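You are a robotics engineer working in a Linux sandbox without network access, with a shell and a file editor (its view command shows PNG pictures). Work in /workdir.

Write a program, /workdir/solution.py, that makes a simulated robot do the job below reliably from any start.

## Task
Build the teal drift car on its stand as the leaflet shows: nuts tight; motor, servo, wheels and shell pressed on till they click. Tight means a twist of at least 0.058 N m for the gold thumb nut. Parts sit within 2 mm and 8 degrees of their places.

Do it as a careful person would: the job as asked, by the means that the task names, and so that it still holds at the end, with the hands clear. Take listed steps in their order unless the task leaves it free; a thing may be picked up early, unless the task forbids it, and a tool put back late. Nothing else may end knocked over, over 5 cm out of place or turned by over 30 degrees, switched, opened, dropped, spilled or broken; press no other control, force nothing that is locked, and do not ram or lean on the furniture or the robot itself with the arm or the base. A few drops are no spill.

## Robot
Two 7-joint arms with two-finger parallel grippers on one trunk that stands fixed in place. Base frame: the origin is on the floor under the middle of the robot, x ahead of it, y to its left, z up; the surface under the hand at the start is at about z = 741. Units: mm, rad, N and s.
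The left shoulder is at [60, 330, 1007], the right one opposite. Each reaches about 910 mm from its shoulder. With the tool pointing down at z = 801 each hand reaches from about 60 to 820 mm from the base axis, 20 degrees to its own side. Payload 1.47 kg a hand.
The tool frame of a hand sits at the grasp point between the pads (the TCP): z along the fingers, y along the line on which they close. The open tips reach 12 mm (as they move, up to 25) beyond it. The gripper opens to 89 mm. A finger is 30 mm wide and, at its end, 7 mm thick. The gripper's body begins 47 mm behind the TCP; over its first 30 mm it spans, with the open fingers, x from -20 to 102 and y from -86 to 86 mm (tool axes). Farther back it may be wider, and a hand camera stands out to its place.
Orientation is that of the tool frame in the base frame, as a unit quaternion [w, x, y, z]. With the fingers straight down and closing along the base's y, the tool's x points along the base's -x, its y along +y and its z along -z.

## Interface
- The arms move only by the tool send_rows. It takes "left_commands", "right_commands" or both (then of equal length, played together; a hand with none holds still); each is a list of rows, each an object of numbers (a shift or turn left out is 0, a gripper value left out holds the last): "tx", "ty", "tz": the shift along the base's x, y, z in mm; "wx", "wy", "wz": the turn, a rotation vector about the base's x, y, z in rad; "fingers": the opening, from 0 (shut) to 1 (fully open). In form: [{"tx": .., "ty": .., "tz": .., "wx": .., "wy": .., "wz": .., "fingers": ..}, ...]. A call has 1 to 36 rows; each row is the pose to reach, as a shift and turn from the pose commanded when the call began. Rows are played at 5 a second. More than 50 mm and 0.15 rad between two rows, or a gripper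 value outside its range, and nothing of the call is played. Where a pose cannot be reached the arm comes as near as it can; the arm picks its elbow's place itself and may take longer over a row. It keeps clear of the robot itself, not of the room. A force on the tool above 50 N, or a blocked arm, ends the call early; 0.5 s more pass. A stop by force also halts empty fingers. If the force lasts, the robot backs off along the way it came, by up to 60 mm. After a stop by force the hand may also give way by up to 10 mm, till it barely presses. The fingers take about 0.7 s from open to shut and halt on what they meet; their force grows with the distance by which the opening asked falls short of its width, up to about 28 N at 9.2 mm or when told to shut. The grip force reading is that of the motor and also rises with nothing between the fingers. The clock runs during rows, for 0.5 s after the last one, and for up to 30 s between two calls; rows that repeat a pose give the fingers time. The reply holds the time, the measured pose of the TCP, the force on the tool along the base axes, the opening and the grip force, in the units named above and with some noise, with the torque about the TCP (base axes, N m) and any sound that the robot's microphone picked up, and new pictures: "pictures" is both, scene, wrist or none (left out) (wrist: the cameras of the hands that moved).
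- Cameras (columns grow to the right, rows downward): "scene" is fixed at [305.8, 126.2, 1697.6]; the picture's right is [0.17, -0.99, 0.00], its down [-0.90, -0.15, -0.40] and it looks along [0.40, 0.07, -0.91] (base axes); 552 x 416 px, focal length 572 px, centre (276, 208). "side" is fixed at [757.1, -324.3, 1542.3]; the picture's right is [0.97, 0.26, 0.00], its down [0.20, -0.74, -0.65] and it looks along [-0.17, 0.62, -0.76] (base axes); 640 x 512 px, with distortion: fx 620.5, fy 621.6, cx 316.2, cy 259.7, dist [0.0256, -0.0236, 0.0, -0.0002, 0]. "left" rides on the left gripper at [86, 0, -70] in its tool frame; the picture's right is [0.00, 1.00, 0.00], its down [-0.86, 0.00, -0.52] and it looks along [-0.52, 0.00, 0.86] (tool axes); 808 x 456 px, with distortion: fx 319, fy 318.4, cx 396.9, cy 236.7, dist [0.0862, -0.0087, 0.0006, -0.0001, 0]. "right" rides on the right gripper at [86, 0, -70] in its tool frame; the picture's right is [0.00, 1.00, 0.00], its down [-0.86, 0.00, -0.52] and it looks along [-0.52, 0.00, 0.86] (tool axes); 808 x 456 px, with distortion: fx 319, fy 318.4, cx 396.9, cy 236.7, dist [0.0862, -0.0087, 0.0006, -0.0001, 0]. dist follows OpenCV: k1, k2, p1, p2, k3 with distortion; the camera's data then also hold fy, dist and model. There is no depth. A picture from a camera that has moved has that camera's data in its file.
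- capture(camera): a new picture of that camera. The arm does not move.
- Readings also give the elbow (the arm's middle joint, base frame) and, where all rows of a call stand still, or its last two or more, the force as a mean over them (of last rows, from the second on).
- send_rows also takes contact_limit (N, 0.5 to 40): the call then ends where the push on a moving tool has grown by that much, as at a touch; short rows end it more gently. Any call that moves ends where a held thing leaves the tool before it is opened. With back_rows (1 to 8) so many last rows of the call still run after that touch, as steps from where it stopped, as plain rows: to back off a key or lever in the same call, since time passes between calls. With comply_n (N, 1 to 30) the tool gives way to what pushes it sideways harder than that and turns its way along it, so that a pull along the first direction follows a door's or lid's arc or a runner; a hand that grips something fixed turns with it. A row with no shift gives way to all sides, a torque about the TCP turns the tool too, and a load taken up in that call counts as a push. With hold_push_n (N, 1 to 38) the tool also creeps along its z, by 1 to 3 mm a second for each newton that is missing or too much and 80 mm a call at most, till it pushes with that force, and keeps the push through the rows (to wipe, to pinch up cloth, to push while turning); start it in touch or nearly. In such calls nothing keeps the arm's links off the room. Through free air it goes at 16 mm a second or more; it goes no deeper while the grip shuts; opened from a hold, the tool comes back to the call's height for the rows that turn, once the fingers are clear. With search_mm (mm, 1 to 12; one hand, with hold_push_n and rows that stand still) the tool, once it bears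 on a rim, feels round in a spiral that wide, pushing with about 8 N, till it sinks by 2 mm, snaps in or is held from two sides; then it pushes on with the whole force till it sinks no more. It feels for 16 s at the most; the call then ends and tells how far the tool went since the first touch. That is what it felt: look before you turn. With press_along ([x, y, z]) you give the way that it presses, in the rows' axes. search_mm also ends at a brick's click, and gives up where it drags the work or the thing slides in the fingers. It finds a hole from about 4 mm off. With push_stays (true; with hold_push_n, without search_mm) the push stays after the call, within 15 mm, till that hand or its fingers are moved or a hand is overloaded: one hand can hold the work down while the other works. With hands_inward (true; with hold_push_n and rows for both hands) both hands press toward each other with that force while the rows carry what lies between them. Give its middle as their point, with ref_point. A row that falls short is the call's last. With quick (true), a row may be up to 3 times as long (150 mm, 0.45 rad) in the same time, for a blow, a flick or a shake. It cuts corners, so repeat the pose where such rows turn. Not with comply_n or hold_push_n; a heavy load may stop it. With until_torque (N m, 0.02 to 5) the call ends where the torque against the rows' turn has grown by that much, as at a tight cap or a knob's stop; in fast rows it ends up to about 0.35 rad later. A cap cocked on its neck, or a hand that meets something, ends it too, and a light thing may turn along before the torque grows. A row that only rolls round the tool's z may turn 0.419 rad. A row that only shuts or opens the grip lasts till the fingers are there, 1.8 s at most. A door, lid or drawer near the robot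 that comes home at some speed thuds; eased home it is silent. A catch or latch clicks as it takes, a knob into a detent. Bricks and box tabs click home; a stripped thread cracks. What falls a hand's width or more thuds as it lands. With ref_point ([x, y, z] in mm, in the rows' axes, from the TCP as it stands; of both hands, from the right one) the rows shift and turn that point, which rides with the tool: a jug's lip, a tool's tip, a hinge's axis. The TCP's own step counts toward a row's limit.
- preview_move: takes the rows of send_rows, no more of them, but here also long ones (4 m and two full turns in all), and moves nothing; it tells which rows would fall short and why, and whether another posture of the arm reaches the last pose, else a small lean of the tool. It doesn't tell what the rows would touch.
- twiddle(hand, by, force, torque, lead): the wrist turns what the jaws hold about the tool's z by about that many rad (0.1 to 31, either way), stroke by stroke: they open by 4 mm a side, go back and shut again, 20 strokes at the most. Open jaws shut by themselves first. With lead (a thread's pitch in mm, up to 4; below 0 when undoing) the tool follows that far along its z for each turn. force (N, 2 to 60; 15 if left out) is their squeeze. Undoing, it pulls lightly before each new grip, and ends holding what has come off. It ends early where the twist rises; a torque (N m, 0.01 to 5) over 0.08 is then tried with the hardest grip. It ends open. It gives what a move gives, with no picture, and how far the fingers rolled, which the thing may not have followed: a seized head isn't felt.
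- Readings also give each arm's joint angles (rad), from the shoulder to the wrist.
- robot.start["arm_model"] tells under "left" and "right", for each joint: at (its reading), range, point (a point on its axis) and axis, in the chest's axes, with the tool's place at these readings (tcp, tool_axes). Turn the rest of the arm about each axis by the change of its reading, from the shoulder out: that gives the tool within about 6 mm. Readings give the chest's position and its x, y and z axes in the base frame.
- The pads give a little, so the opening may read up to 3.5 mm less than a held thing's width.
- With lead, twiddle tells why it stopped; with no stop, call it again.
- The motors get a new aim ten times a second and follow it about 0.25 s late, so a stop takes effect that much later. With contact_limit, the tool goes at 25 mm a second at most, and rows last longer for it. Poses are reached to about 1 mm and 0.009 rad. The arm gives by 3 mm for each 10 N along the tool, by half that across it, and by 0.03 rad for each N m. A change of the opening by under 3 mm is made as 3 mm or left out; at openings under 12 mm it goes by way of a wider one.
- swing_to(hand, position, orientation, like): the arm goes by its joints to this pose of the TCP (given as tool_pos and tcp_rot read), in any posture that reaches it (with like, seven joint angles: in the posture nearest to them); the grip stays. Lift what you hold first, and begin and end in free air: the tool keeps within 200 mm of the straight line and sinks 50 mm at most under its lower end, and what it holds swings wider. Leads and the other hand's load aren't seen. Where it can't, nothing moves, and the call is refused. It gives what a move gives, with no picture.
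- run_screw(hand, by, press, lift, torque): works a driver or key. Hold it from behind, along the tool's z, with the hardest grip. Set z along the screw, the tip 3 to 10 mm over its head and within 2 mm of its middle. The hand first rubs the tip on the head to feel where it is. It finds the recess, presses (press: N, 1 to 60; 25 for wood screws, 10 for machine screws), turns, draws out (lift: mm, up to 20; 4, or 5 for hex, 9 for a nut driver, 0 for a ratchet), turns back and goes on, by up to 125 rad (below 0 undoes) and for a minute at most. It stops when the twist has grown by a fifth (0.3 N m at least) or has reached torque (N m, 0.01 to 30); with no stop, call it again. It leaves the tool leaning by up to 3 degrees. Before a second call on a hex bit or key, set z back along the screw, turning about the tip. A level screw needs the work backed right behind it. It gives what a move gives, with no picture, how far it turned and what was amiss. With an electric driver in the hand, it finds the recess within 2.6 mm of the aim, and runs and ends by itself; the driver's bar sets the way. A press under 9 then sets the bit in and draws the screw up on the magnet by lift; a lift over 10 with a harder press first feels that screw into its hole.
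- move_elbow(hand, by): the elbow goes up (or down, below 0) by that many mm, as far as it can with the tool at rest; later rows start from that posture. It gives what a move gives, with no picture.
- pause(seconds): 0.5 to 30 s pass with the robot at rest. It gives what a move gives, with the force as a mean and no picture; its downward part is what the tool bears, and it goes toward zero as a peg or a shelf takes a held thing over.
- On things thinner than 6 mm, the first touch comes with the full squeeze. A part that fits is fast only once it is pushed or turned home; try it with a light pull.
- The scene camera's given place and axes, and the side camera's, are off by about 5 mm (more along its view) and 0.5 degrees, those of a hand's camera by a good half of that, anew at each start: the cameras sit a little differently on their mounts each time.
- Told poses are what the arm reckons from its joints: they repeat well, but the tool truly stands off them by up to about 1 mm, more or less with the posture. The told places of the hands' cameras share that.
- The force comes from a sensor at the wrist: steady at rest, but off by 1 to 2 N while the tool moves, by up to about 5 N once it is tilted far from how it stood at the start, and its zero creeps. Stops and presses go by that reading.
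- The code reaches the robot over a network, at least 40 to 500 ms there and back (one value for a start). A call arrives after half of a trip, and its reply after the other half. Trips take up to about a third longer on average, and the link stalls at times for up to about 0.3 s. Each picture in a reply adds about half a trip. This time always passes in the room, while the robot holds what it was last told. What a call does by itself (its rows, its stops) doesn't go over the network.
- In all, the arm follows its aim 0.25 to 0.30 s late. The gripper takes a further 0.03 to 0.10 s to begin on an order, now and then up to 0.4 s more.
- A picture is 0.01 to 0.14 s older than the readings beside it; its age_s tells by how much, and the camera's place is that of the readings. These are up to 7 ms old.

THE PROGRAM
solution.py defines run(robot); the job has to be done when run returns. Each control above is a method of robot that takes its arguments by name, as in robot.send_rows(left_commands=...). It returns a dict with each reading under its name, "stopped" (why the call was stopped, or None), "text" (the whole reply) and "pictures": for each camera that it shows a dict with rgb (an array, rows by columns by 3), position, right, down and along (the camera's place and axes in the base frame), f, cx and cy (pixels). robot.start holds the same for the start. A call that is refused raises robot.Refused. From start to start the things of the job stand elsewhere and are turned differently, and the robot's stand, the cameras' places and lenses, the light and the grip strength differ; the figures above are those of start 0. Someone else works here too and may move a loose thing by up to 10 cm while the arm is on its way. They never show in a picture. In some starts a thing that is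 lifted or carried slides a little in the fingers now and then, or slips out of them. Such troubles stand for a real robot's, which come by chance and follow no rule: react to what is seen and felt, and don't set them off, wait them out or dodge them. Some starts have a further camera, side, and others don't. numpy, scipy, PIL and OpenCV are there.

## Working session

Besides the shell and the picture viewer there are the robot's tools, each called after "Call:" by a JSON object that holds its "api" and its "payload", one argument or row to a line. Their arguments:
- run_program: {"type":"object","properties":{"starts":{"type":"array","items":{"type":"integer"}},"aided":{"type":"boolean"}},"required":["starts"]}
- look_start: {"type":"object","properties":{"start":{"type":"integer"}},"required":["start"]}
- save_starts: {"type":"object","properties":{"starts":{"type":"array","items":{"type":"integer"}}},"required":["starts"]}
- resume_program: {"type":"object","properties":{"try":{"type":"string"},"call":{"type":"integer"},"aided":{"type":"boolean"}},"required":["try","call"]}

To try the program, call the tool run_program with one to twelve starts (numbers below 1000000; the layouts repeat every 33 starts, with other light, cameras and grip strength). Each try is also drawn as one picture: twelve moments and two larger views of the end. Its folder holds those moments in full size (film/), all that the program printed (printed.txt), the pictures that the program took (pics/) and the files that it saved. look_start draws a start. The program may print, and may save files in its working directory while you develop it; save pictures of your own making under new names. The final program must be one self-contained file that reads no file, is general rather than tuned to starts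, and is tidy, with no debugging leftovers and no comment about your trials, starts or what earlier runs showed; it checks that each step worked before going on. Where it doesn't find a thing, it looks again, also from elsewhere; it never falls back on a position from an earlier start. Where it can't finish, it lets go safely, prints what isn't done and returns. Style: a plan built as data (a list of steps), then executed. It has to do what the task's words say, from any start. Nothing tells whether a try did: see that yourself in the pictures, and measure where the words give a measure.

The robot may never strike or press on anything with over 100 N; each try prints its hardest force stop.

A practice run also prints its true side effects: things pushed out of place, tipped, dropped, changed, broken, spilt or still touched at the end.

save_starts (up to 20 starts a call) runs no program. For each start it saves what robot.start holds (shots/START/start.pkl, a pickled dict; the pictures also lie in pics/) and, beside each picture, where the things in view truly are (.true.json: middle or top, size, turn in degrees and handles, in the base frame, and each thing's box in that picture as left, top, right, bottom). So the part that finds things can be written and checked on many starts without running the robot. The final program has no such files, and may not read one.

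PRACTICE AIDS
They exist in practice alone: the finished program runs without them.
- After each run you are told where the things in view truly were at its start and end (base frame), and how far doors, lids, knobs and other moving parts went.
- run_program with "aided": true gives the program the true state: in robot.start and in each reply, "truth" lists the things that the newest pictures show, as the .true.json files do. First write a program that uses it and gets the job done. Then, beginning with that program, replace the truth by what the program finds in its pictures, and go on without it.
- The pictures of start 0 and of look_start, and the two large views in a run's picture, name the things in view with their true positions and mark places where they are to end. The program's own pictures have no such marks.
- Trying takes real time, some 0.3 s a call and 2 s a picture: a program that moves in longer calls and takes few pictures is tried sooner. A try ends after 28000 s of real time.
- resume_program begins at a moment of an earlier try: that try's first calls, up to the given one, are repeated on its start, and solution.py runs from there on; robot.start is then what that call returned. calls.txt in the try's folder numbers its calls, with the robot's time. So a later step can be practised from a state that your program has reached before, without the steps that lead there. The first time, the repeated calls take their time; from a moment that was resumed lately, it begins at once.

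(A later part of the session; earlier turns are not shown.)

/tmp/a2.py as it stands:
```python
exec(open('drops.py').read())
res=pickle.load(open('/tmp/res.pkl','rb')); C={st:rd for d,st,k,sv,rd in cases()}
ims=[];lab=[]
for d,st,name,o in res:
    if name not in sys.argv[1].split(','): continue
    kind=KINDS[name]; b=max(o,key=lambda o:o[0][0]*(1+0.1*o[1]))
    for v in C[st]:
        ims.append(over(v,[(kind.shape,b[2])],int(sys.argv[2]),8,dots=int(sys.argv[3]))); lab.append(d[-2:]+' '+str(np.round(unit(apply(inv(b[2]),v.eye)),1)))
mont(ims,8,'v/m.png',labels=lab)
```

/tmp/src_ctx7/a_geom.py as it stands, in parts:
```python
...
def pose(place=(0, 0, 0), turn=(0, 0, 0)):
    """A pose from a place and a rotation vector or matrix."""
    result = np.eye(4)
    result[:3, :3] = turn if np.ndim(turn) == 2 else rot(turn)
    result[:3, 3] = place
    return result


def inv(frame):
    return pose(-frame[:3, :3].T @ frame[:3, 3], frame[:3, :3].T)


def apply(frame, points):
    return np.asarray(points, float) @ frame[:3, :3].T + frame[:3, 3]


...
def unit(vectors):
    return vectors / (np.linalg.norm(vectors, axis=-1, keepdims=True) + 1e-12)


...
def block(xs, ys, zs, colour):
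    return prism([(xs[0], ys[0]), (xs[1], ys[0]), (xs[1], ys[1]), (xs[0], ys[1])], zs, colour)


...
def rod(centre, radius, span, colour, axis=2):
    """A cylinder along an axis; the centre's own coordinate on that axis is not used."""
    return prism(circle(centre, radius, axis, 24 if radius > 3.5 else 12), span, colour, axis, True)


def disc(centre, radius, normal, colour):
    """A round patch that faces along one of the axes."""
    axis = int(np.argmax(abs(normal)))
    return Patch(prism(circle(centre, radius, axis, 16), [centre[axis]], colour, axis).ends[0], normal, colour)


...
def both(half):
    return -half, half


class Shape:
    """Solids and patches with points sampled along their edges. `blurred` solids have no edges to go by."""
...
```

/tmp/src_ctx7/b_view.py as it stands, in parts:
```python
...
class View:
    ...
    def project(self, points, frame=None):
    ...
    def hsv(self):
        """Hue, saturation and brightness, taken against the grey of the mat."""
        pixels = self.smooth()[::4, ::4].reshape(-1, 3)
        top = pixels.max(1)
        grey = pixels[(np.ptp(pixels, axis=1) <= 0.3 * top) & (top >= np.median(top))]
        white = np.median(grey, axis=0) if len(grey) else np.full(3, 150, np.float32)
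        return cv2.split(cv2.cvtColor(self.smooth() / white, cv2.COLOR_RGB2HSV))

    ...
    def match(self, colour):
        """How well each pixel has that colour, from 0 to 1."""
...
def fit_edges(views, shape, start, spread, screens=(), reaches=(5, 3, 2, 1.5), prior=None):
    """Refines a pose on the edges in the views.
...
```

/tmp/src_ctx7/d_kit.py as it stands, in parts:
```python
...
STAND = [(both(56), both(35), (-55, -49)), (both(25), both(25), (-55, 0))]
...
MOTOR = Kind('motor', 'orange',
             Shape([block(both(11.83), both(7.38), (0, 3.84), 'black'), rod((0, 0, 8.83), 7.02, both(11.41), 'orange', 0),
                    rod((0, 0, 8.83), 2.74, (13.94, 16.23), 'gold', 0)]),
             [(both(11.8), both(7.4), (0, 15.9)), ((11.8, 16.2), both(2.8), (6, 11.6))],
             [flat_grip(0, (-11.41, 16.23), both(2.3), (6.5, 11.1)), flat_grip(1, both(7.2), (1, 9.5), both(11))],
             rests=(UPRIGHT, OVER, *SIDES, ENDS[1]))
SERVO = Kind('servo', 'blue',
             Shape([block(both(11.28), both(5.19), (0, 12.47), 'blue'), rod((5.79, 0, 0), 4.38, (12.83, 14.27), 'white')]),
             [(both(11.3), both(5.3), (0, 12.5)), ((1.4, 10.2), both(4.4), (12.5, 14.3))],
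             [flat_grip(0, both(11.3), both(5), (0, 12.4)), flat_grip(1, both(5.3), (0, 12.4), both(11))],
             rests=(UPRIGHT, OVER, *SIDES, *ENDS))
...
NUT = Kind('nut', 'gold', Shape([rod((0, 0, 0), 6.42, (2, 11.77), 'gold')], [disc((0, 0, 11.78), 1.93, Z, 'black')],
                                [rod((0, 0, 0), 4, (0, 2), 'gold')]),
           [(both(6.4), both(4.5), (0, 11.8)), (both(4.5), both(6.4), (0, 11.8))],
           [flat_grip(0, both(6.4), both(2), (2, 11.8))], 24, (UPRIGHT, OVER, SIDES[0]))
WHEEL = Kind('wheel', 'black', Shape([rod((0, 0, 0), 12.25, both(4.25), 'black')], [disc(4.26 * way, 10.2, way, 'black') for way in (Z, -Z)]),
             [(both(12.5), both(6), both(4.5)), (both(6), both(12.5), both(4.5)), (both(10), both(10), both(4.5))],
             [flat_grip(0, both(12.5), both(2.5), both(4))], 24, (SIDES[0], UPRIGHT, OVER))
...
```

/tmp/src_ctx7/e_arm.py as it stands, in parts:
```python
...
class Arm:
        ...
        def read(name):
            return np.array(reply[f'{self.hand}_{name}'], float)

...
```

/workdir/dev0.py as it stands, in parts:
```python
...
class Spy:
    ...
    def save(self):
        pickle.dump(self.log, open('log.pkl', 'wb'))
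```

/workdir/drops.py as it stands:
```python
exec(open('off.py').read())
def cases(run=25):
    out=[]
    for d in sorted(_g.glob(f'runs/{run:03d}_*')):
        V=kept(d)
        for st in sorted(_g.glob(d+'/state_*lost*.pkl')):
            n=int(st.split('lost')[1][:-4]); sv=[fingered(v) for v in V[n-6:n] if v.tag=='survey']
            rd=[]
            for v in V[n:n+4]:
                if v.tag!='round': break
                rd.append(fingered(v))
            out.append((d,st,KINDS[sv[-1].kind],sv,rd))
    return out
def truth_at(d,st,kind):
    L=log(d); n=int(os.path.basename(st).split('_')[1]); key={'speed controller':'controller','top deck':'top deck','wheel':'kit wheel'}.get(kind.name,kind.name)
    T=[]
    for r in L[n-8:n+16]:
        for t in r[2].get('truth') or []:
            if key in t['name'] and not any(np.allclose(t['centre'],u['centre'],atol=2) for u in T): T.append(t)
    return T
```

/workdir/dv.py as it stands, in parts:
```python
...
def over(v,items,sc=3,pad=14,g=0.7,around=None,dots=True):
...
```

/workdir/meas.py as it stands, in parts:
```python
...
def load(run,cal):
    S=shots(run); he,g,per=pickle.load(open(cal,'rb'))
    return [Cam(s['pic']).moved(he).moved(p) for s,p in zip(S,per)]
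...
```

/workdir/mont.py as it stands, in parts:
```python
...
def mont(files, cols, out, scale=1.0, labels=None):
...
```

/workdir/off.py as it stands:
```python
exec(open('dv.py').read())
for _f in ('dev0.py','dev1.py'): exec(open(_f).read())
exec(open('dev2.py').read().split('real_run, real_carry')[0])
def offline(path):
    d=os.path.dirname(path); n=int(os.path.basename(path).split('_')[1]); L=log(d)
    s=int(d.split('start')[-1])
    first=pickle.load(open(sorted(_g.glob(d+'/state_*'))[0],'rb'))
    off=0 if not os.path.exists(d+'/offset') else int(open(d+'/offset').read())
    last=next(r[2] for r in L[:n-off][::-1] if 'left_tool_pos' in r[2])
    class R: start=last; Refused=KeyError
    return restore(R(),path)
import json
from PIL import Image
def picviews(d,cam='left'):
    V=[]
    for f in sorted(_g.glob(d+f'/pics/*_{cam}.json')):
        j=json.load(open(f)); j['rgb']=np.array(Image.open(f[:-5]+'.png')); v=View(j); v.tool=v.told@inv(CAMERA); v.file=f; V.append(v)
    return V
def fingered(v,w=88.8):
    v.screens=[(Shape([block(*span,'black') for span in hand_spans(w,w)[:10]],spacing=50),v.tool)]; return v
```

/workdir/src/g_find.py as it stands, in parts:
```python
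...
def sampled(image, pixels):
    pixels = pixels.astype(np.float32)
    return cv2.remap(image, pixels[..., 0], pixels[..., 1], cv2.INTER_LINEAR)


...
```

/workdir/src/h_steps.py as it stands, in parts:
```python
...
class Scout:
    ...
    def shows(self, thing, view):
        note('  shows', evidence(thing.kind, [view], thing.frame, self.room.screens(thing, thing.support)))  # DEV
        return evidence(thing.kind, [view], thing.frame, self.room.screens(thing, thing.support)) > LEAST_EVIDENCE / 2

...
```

View /workdir/v/m.png

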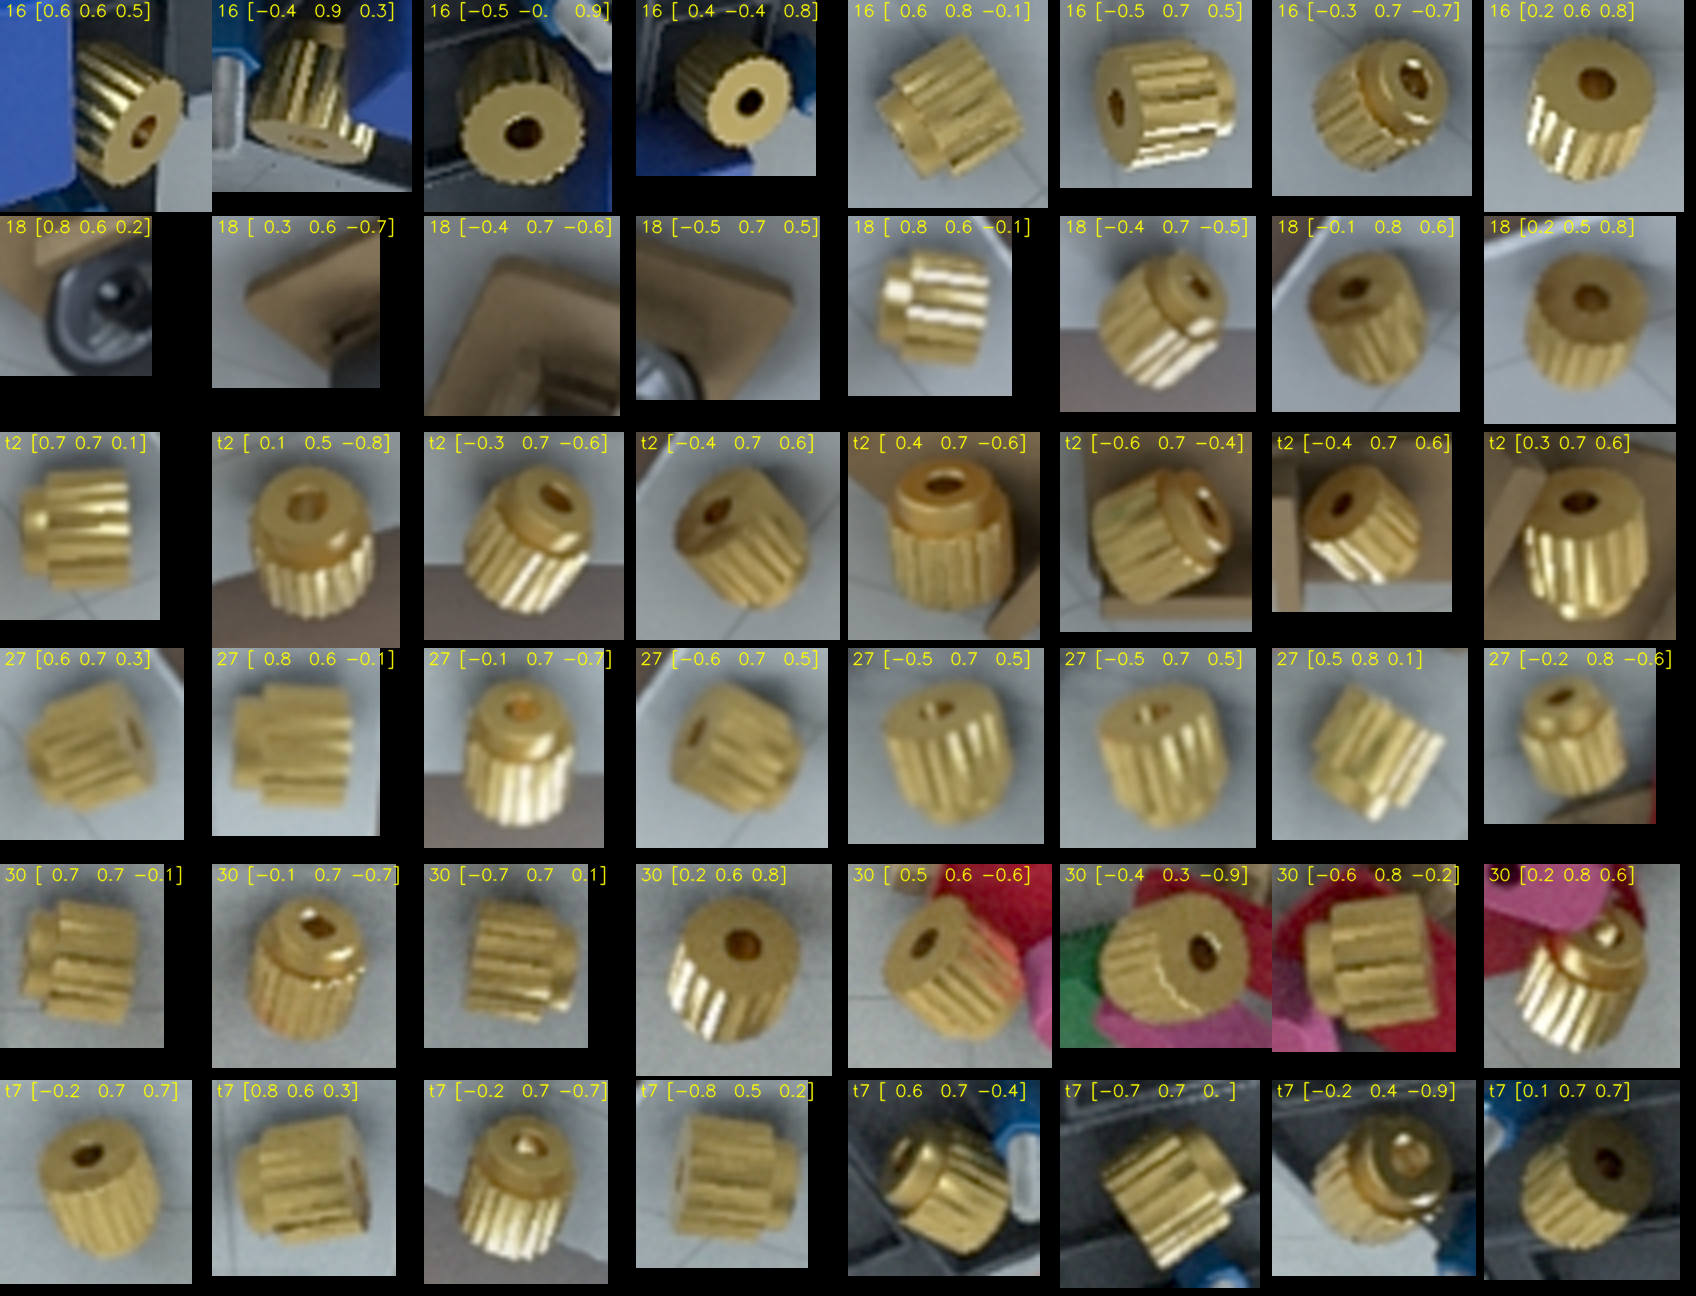

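```bash
cd /workdir && cat > /tmp/a3.py <<'E'
exec(open('drops.py').read())
res=pickle.load(open('/tmp/res.pkl','rb')); C={st:rd for d,st,k,sv,rd in cases()}
good=[(C[st],max(o,key=lambda o:o[0][0]*(1+0.1*o[1]))) for d,st,n,o in res if n=='nut']
good=[(v,b[2]) for v,b in good if b[0][1]>0.67]
def model(r,rc,hc,h): return Shape([rod((0,0,0),r,(hc,h),'gold'),rod((0,0,0),rc,(0,hc),'gold')],[disc((0,0,h+.01),1.93,Z,'black'),disc((0,0,-.01),1.93,-Z,'black')])
for p in [(6.42,4,2,11.77),(6.42,4.5,2.5,11.77),(6.42,4.5,3,11.77),(6.42,4.8,3,11.77),(6.42,4.8,2.5,11.77),(6.42,4.3,3,11.77),(6.42,4.6,3,12),(6.3,4.6,3,12),(6.5,4.6,3,12),(6.42,4.6,3,11.5),(6.42,4.6,3.4,12)]:
    sh=model(*p); S=[];F=[]
    for V,f in good:
        f1,s=fit_edges(V,sh,f,(1.5,1.5,1.5,8,8,8),(),(4,3,2,1.5,1.2)); S.append(s)
        fl=f@pose((0,0,p[3]),X*np.pi); F.append(fit_edges(V,sh,fl,(1.5,1.5,1.5,8,8,8),(),(4,3,2,1.5,1.2))[1])
    print(p,np.mean(S).round(3),np.round(S,2),np.round(F,2))
E
OMP_NUM_THREADS=1 python3 /tmp/a3.py; OMP_NUM_THREADS=1 python3 /tmp/a2.py "battery,speed controller" 2 0
```

```text
(6.42, 4, 2, 11.77) 0.615 [0.68 0.57 0.62 0.63 0.58 0.63 0.58 0.7  0.55] [0.49 0.48 0.51 0.52 0.37 0.51 0.45 0.53 0.47]
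(6.42, 4.5, 2.5, 11.77) 0.666 [0.72 0.59 0.68 0.73 0.6  0.73 0.64 0.72 0.59] [0.39 0.49 0.48 0.48 0.42 0.42 0.36 0.54 0.52]
(6.42, 4.5, 3, 11.77) 0.686 [0.77 0.62 0.72 0.73 0.61 0.74 0.64 0.76 0.58] [0.4  0.42 0.45 0.46 0.4  0.38 0.36 0.5  0.54]
(6.42, 4.8, 3, 11.77) 0.706 [0.77 0.67 0.75 0.77 0.66 0.76 0.64 0.75 0.58] [0.41 0.46 0.45 0.48 0.41 0.4  0.38 0.51 0.54]
(6.42, 4.8, 2.5, 11.77) 0.679 [0.74 0.66 0.69 0.77 0.6  0.72 0.66 0.69 0.59] [0.4  0.53 0.49 0.49 0.41 0.45 0.37 0.54 0.52]
(6.42, 4.3, 3, 11.77) 0.667 [0.76 0.6  0.71 0.7  0.61 0.73 0.62 0.71 0.56] [0.39 0.4  0.45 0.45 0.4  0.37 0.37 0.5  0.55]
(6.42, 4.6, 3, 12) 0.696 [0.78 0.66 0.73 0.74 0.66 0.75 0.64 0.72 0.58] [0.37 0.42 0.5  0.46 0.4  0.41 0.36 0.52 0.54]
(6.3, 4.6, 3, 12) 0.699 [0.78 0.66 0.77 0.75 0.65 0.75 0.64 0.73 0.57] [0.34 0.47 0.48 0.43 0.38 0.4  0.34 0.47 0.51]
(6.5, 4.6, 3, 12) 0.676 [0.74 0.63 0.69 0.77 0.62 0.73 0.64 0.71 0.56] [0.38 0.43 0.48 0.47 0.4  0.41 0.37 0.51 0.51]
(6.42, 4.6, 3, 11.5) 0.682 [0.76 0.63 0.72 0.75 0.64 0.71 0.65 0.75 0.54] [0.4  0.46 0.44 0.46 0.39 0.42 0.35 0.48 0.53]
(6.42, 4.6, 3.4, 12) 0.698 [0.77 0.64 0.76 0.76 0.64 0.76 0.65 0.74 0.56] [0.4  0.43 0.46 0.48 0.38 0.39 0.38 0.51 0.53]
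```

View /workdir/v/m.png

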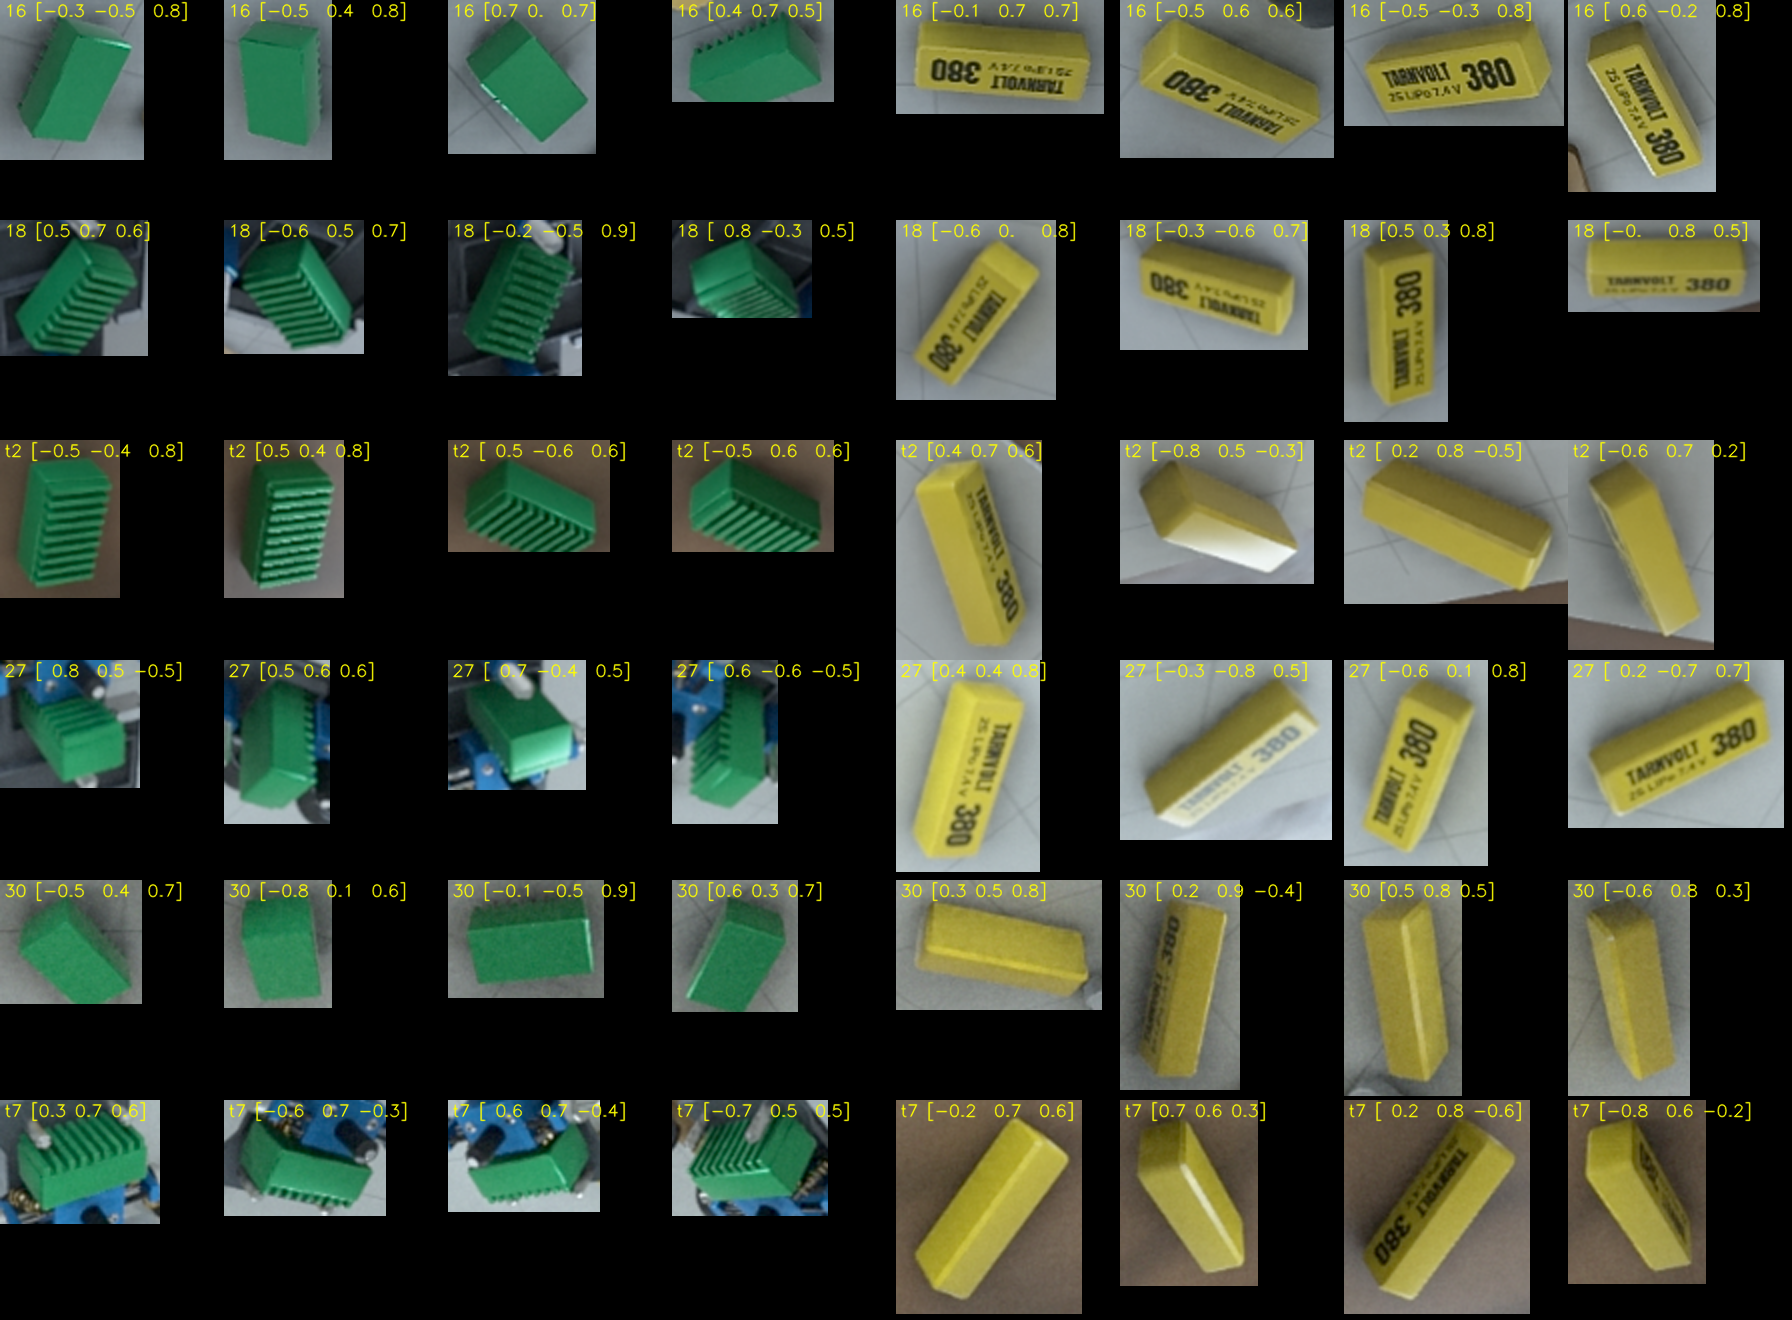

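```bash
cd /workdir && ls runs/004_*/pics | head -50; ls v | head -80; cat start0/pics/000_scene.json | head -40; python3 - <<'E'
import json
for t in json.load(open('/workdir/shots/0/pics/000_scene.true.json'))['things']: print(t)
E
```

```text
000_left.json
000_left.png
000_right.json
000_right.png
000_scene.json
000_scene.png
000_side.json
000_side.png
006_right.json
006_right.png
008_right.json
008_right.png
011_right.json
011_right.png
013_right.json
013_right.png
015_right.json
015_right.png
018_right.json
018_right.png
020_right.json
020_right.png
023_right.json
023_right.png
026_right.json
026_right.png
029_right.json
029_right.png
031_right.json
031_right.png
033_right.json
033_right.png
039_left.json
039_left.png
041_left.json
041_left.png
043_left.json
043_left.png
046_left.json
046_left.png
048_left.json
048_left.png
050_left.json
050_left.png
053_left.json
053_left.png
055_left.json
055_left.png
a.txt
b.txt
m.png
m2.png
p1.txt
p2.txt
{"position": [305.8, 126.2, 1697.6], "right": [0.1655, -0.9862, 0.0], "down": [-0.9018, -0.1514, -0.4047], "along": [0.3991, 0.067, -0.9145], "f": 571.5, "cx": 276.0, "cy": 208.0, "age_s": 0.073}{'name': 'green speed controller', 'centre': [696.0, 243.0, 747.0], 'size': [26.0, 15.0, 11.0], 'yaw': 74.0, 'tilt': 0, 'foot_top_z': [742.0, 753.0], 'box': [237, 208, 253, 222]}
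{'name': 'yellow battery', 'centre': [754.0, 169.0, 747.0], 'size': [43.0, 15.0, 11.0], 'yaw': -38.0, 'tilt': 0, 'foot_top_z': [742.0, 753.0], 'box': [284, 182, 301, 195]}
{'name': 'pink foam bumper', 'centre': [814.0, 257.0, 747.0], 'size': [42.0, 10.0, 10.0], 'yaw': 127.0, 'tilt': 0, 'foot_top_z': [742.0, 752.0], 'box': [239, 150, 260, 164]}
{'name': 'red top deck', 'centre': [730.0, 80.0, 754.0], 'size': [16.0, 56.0, 2.0], 'yaw': -54.0, 'tilt': 0, 'foot_top_z': [753.0, 755.0], 'box': [326, 196, 348, 225]}
{'name': 'orange kit motor', 'centre': [662.0, 352.0, 750.0], 'size': [28.0, 15.0, 16.0], 'yaw': -43.0, 'tilt': 0, 'foot_top_z': [742.0, 758.0], 'box': [173, 216, 189, 231]}
{'name': 'blue steering servo', 'centre': [581.0, 421.0, 749.0], 'size': [23.0, 11.0, 14.0], 'yaw': 67.0, 'tilt': 0, 'foot_top_z': [742.0, 756.0], 'box': [130, 255, 139, 265]}
{'name': 'gold thumb nut', 'centre': [692.0, 302.0, 748.0], 'size': [13.0, 13.0, 12.0], 'yaw': 158.0, 'tilt': 0, 'foot_top_z': [742.0, 754.0], 'box': [209, 207, 216, 215]}
{'name': 'gold thumb nut', 'centre': [501.0, -35.0, 748.0], 'size': [13.0, 13.0, 12.0], 'yaw': 90.0, 'tilt': 0, 'foot_top_z': [742.0, 754.0], 'box': [384, 344, 393, 353]}
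{'name': 'white-spoked kit wheel', 'centre': [534.0, 281.0, 758.0], 'size': [25.0, 25.0, 9.0], 'yaw': 11.0, 'tilt': 90, 'foot_top_z': [745.0, 772.0], 'box': [200, 288, 207, 303]}
{'name': 'white-spoked kit wheel', 'centre': [577.0, 289.0, 758.0], 'size': [25.0, 25.0, 9.0], 'yaw': 11.0, 'tilt': 90, 'foot_top_z': [745.0, 772.0], 'box': [201, 263, 208, 278]}
{'name': 'white-spoked kit wheel', 'centre': [632.0, -10.0, 758.0], 'size': [25.0, 25.0, 9.0], 'yaw': -179.0, 'tilt': 90, 'foot_top_z': [745.0, 772.0], 'box': [378, 261, 386, 276]}
{'name': 'white-spoked kit wheel', 'centre': [676.0, -10.0, 758.0], 'size': [25.0, 25.0, 9.0], 'yaw': -179.0, 'tilt': 90, 'foot_top_z': [745.0, 772.0], 'box': [380, 238, 388, 252]}
{'name': 'teal body shell', 'centre': [566.0, 89.0, 764.0], 'size': [62.0, 156.0, 44.0], 'yaw': -121.0, 'tilt': 0, 'foot_top_z': [742.0, 786.0], 'box': [277, 251, 361, 342]}
{'name': 'wheel rack', 'centre': [653.0, -10.0, 746.0], 'size': [30.0, 88.0, 9.0], 'yaw': -89.0, 'tilt': 0, 'foot_top_z': [742.0, 751.0], 'box': [371, 235, 392, 285]}
{'name': 'wheel rack', 'centre': [555.0, 285.0, 746.0], 'size': [30.0, 88.0, 9.0], 'yaw': -79.0, 'tilt': 0, 'foot_top_z': [742.0, 751.0], 'box': [195, 261, 214, 311]}
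{'name': 'kit chassis', 'centre': [656.0, 175.0, 810.0], 'size': [50.0, 145.0, 26.0], 'yaw': -90.0, 'tilt': 0, 'foot_top_z': [797.0, 823.0], 'box': [260, 191, 295, 273]}
```

```bash
cd /workdir && python3 - <<'E'
from PIL import Image
fs=['039','041','043','046','048','050','053','055']
import glob
d=glob.glob('runs/004_*')[0]
W=Image.new('RGB',(808*2,456*4))
for k,f in enumerate(fs): W.paste(Image.open(f'{d}/pics/{f}_left.png'),(808*(k%2),456*(k//2)))
W.save('v/m.png')
E
```

```text
(no output)
```

View /workdir/v/m.png

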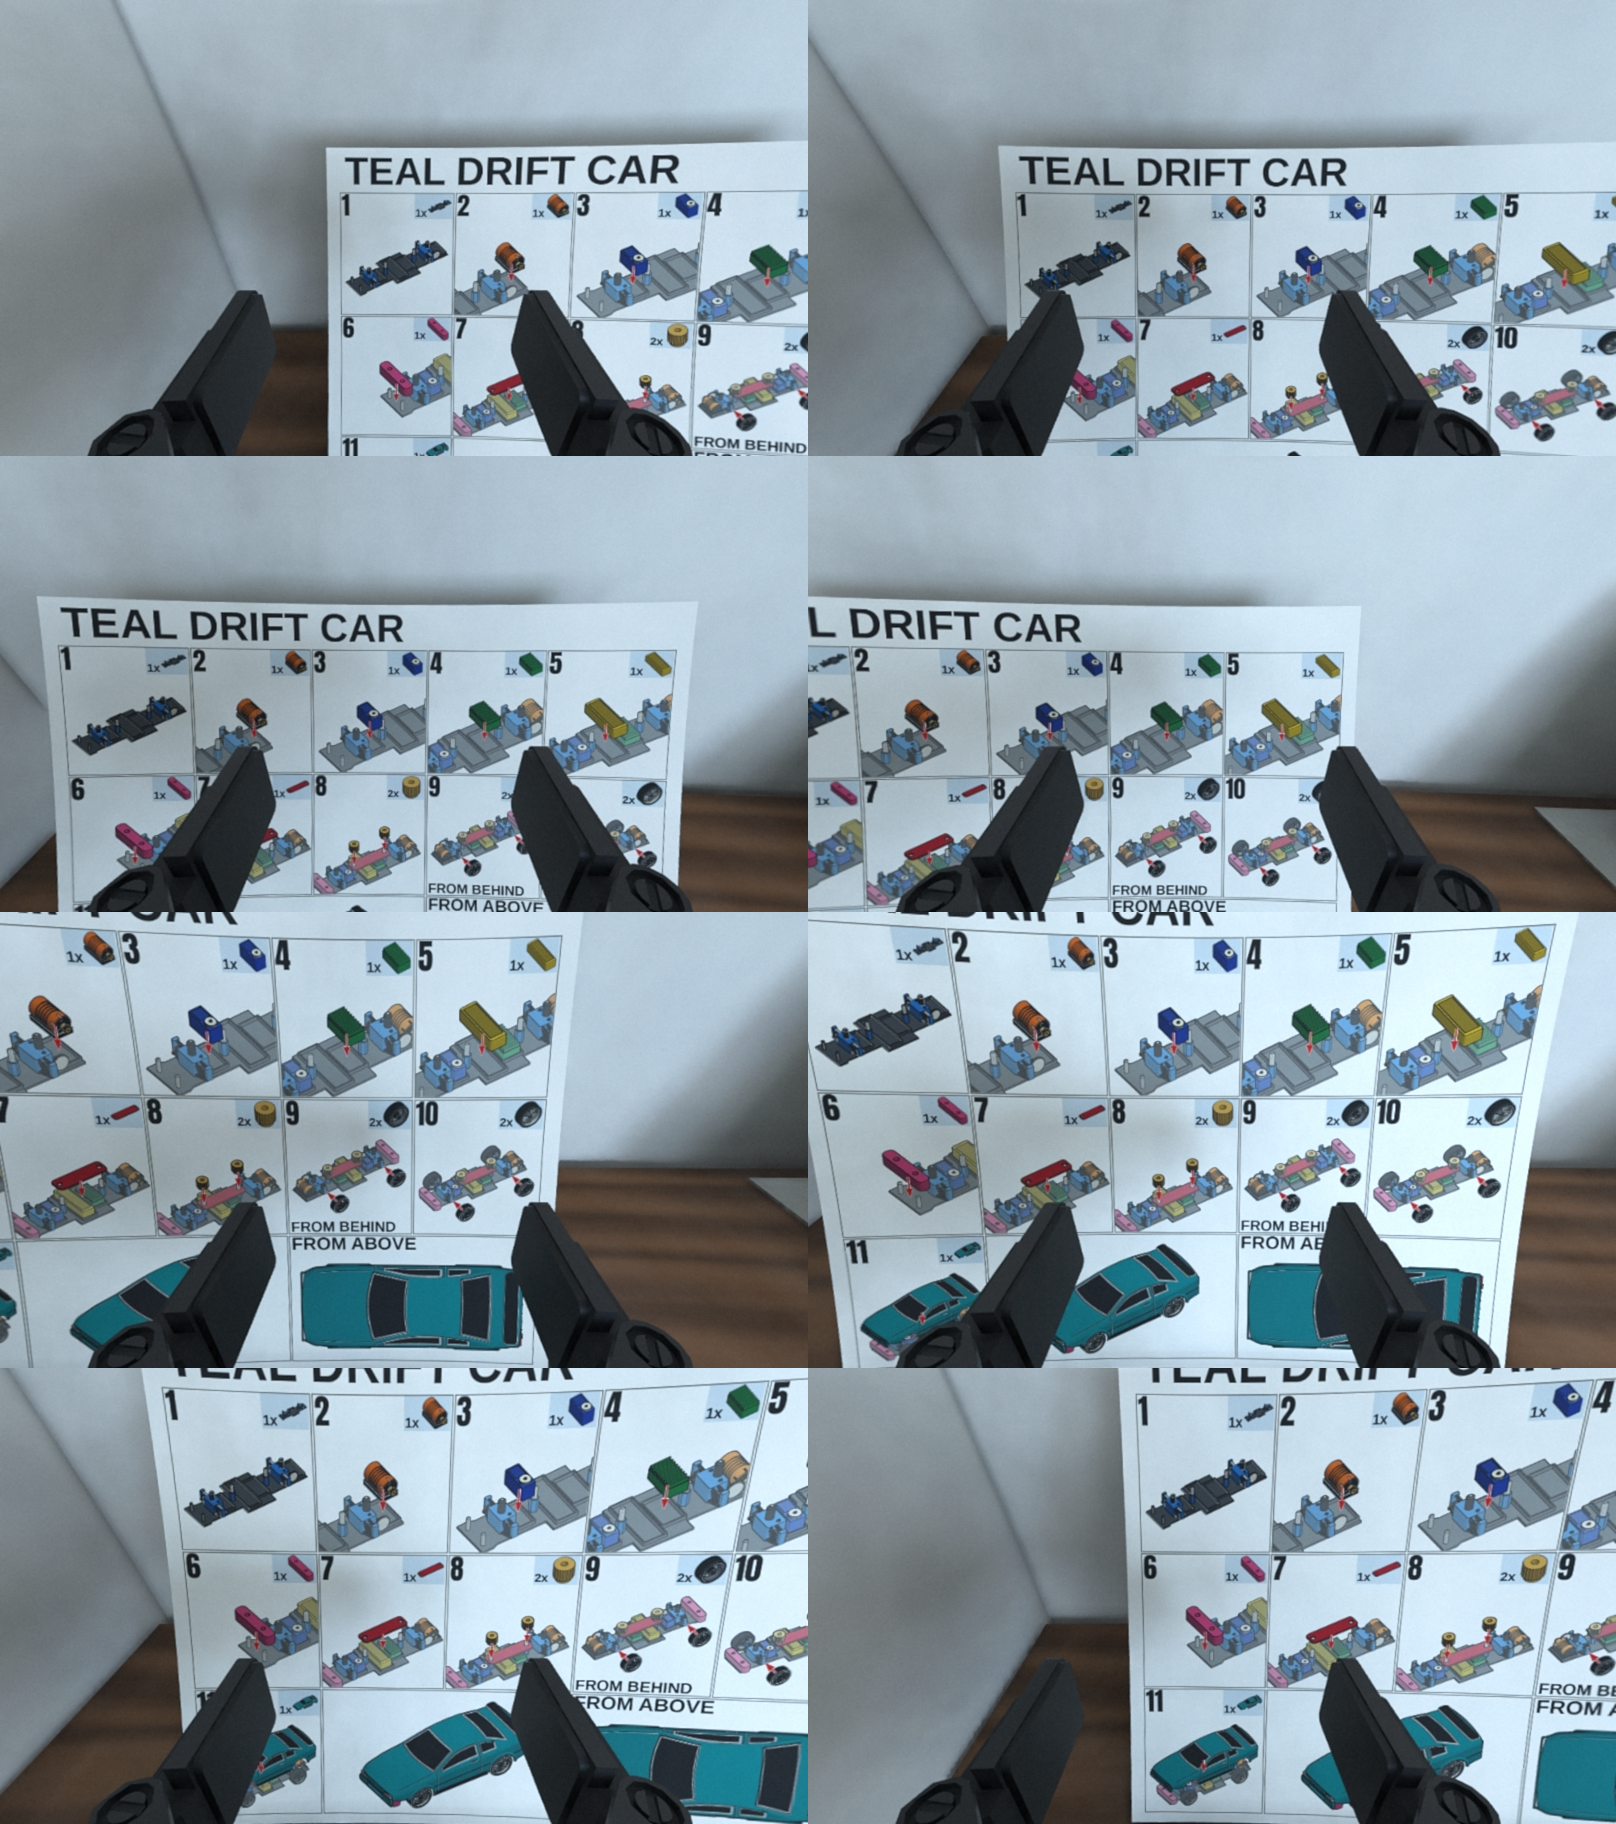

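```bash
cd /workdir && cat > /tmp/a4.py <<'E'
exec(open('drops.py').read())
res=pickle.load(open('/tmp/res.pkl','rb')); CS=cases(); C={st:rd for d,st,k,sv,rd in CS}
def busy(kind,view,frame,top):
    hx,hy,h=np.ptp(kind.shape.corners,axis=0)*[.5,.5,1]
    pts=np.array([[(x,y,h if top else 0) for x in np.arange(-0.75*hx,0.75*hx,0.3)] for y in np.linspace(-.5*hy,.5*hy,5)])
    f=unit(apply(inv(frame),view.eye)-pts.mean((0,1)))[2]*(1 if top else -1)
    if f<0.25: return None
    val=sampled(view.hsv()[2],view.project(apply(frame,pts)))
    hp=val-cv2.blur(val,(11,1))
    return round(float(np.abs(hp).mean()/val.mean()),3), round(f,1)
for d,st,name,o in res:
    if name not in('battery','speed controller'): continue
    kind=KINDS[name]; b=max(o,key=lambda o:o[0][0]*(1+0.1*o[1]))[2]
    print(d[-2:],name,'top',[busy(kind,v,b,1) for v in C[st]],'bottom',[busy(kind,v,b,0) for v in C[st]])
d,st,k,sv,rd=next(c for c in CS if c[2] is WHEEL)
ims=[]
for v in sv:
    p=v.project(np.array([757,31,752.]))
    if v.shows(np.array([757,31,752.]))[0]:
        x,y=p.astype(int); r=45
        a=v.rgb[max(y-r,0):y+r,max(x-r,0):x+r,::-1]; m=(v.match('black')*255).astype(np.uint8)[max(y-r,0):y+r,max(x-r,0):x+r]
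        ims+=[cv2.resize(a,None,fx=4,fy=4),cv2.resize(cv2.cvtColor(m,cv2.COLOR_GRAY2BGR),None,fx=4,fy=4)]
mont(ims,4,'v/m.png')
E
OMP_NUM_THREADS=1 python3 /tmp/a4.py
```

```text
16 speed controller top [(0.004, np.float64(0.8)), (0.003, np.float64(0.7)), (0.004, np.float64(0.7)), (0.003, np.float64(0.5))] bottom [None, None, None, None]
16 battery top [(0.115, np.float64(0.7)), (0.117, np.float64(0.5)), (0.149, np.float64(0.8)), (0.116, np.float64(0.8))] bottom [None, None, None, None]
18 speed controller top [(0.199, np.float64(0.5)), (0.156, np.float64(0.6)), (0.194, np.float64(0.9)), (0.026, np.float64(0.4))] bottom [None, None, None, None]
18 battery top [(0.057, np.float64(0.7)), (0.058, np.float64(0.7)), (0.075, np.float64(0.8)), (0.052, np.float64(0.5))] bottom [None, None, None, None]
t2 speed controller top [(0.227, np.float64(0.7)), (0.273, np.float64(0.7)), (0.203, np.float64(0.5)), (0.182, np.float64(0.5))] bottom [None, None, None, None]
t2 battery top [(0.06, np.float64(0.5)), None, None, None] bottom [None, (0.003, np.float64(0.3)), (0.004, np.float64(0.5)), None]
27 speed controller top [None, (0.011, np.float64(0.5)), (0.018, np.float64(0.5)), None] bottom [(0.047, np.float64(0.5)), None, None, (0.066, np.float64(0.5))]
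27 battery top [(0.055, np.float64(0.8)), (0.031, np.float64(0.4)), (0.051, np.float64(0.8)), (0.082, np.float64(0.7))] bottom [None, None, None, None]
30 speed controller top [(0.009, np.float64(0.7)), (0.005, np.float64(0.6)), (0.01, np.float64(0.8)), (0.008, np.float64(0.7))] bottom [None, None, None, None]
30 battery top [(0.006, np.float64(0.8)), None, (0.007, np.float64(0.4)), None] bottom [None, (0.057, np.float64(0.4)), None, None]
t7 speed controller top [(0.152, np.float64(0.6)), None, None, (0.09, np.float64(0.5))] bottom [None, (0.066, np.float64(0.3)), (0.061, np.float64(0.4)), None]
t7 battery top [(0.006, np.float64(0.6)), (0.005, np.float64(0.3)), None, None] bottom [None, None, (0.106, np.float64(0.6)), None]
```

View /workdir/v/m.png

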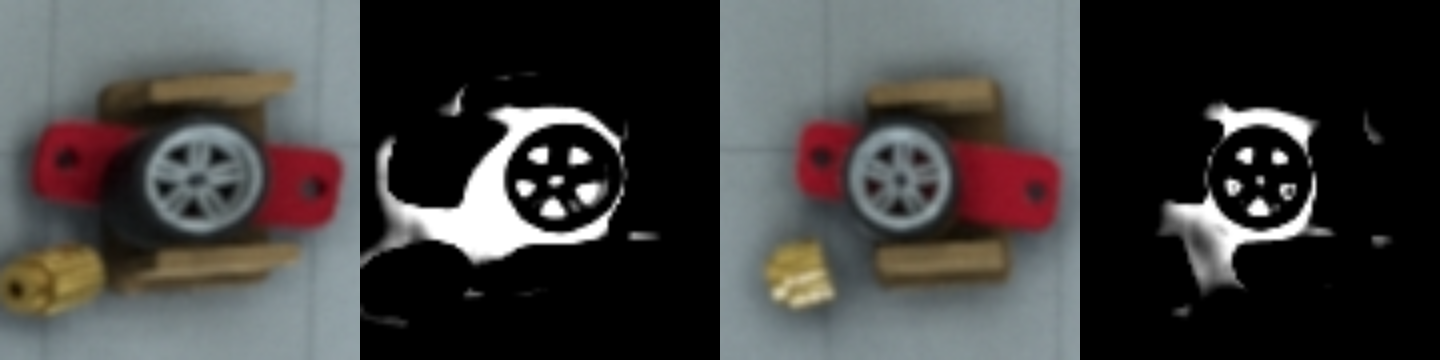

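```bash
cd /workdir && cat > /tmp/a5.py <<'E'
exec(open('drops.py').read())
CS=cases()
d,st,k,sv,rd=next(c for c in CS if c[2] is NUT and '18' in c[0])
job,_=offline(st); ims=[]
for v in sv:
    ims.append(over(v,[(Shape([block(*s,'metal') for s in STAND],spacing=3),job.room.car)],3,25))
d,st,k,sv,rd=next(c for c in CS if c[2] is SERVO and '27' in c[0])
job,_=offline(st)
for v in rd:
    ims.append(over(v,[(Shape([block(*s,'metal') for s in STAND],spacing=3),job.room.car)],1.3,25))
mont(ims,5,'v/m.png')
E
OMP_NUM_THREADS=1 python3 /tmp/a5.py
```

```text
(no output)
```

View /workdir/v/m.png

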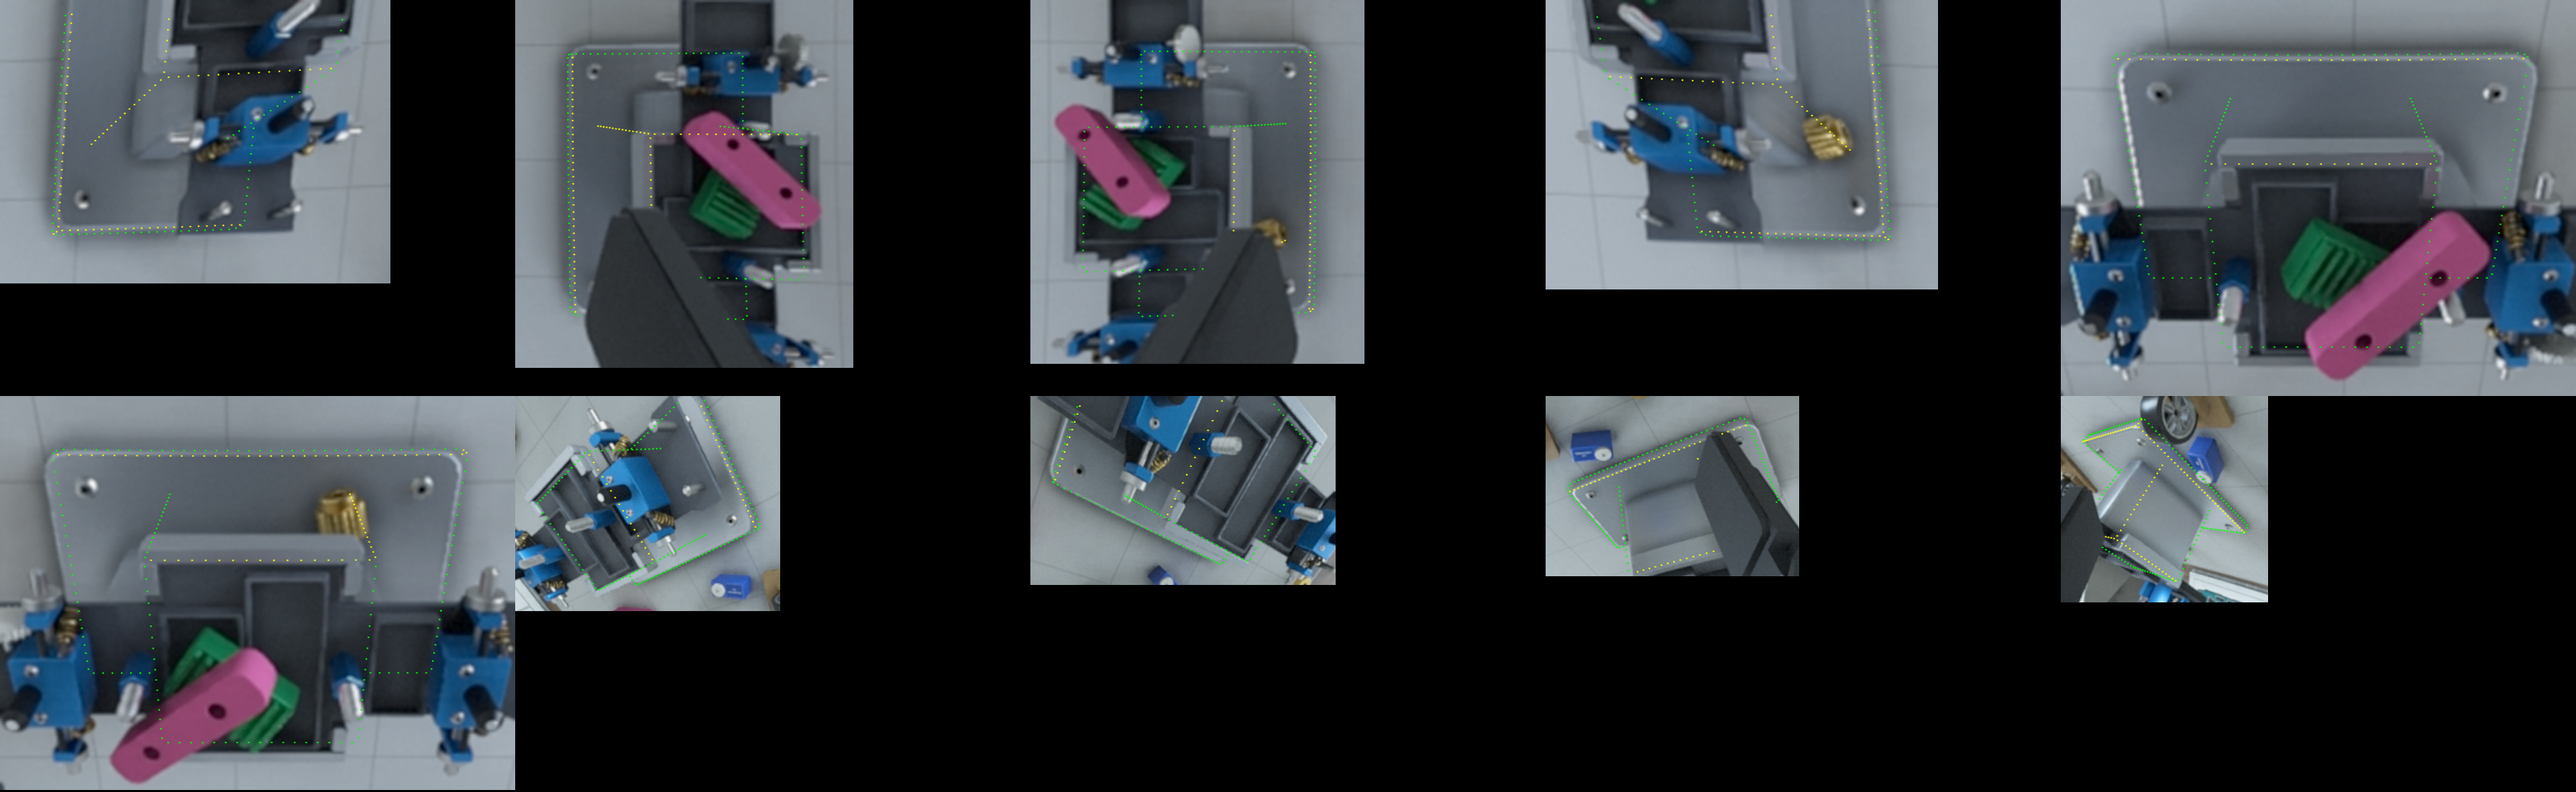

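```bash
cd /workdir && cat > /tmp/a6.py <<'E'
exec(open('drops.py').read())
CS=cases()
d,st,k,sv,rd=next(c for c in CS if c[2] is SERVO and '27' in c[0])
job,_=offline(st); ims=[]
S=Shape([block((-56,56),both(35.5),(-55,-49),'metal'),block((-23,27),both(11),(-49,-4),'metal'),block((-21.1,25.1),both(29),(-4,0),'metal')],spacing=2)
for v in rd[2:]: ims.append(over(v,[(S,job.room.car)],3,25))
d,st,k,sv,rd=next(c for c in CS if c[2] is MOTOR and 'start7' in c[0])
job,_=offline(st)
for v in rd+sv[:1]+sv[3:4]: ims.append(over(v,[(S,job.room.car)],3,25))
mont(ims,4,'v/m.png')
E
OMP_NUM_THREADS=1 python3 /tmp/a6.py
```

```text
(no output)
```

View /workdir/v/m.png

```text
read_image /workdir/v/m.png failed: ret.returncode=1, ret.stderr=b'convert: the picture is 5484x1848 pixels; each side may be at most 4096\n'
```

```bash
cd /workdir && sed -i 's/,3,25/,1.2,25/g' /tmp/a6.py && OMP_NUM_THREADS=1 python3 /tmp/a6.py
```

```text
(no output)
```

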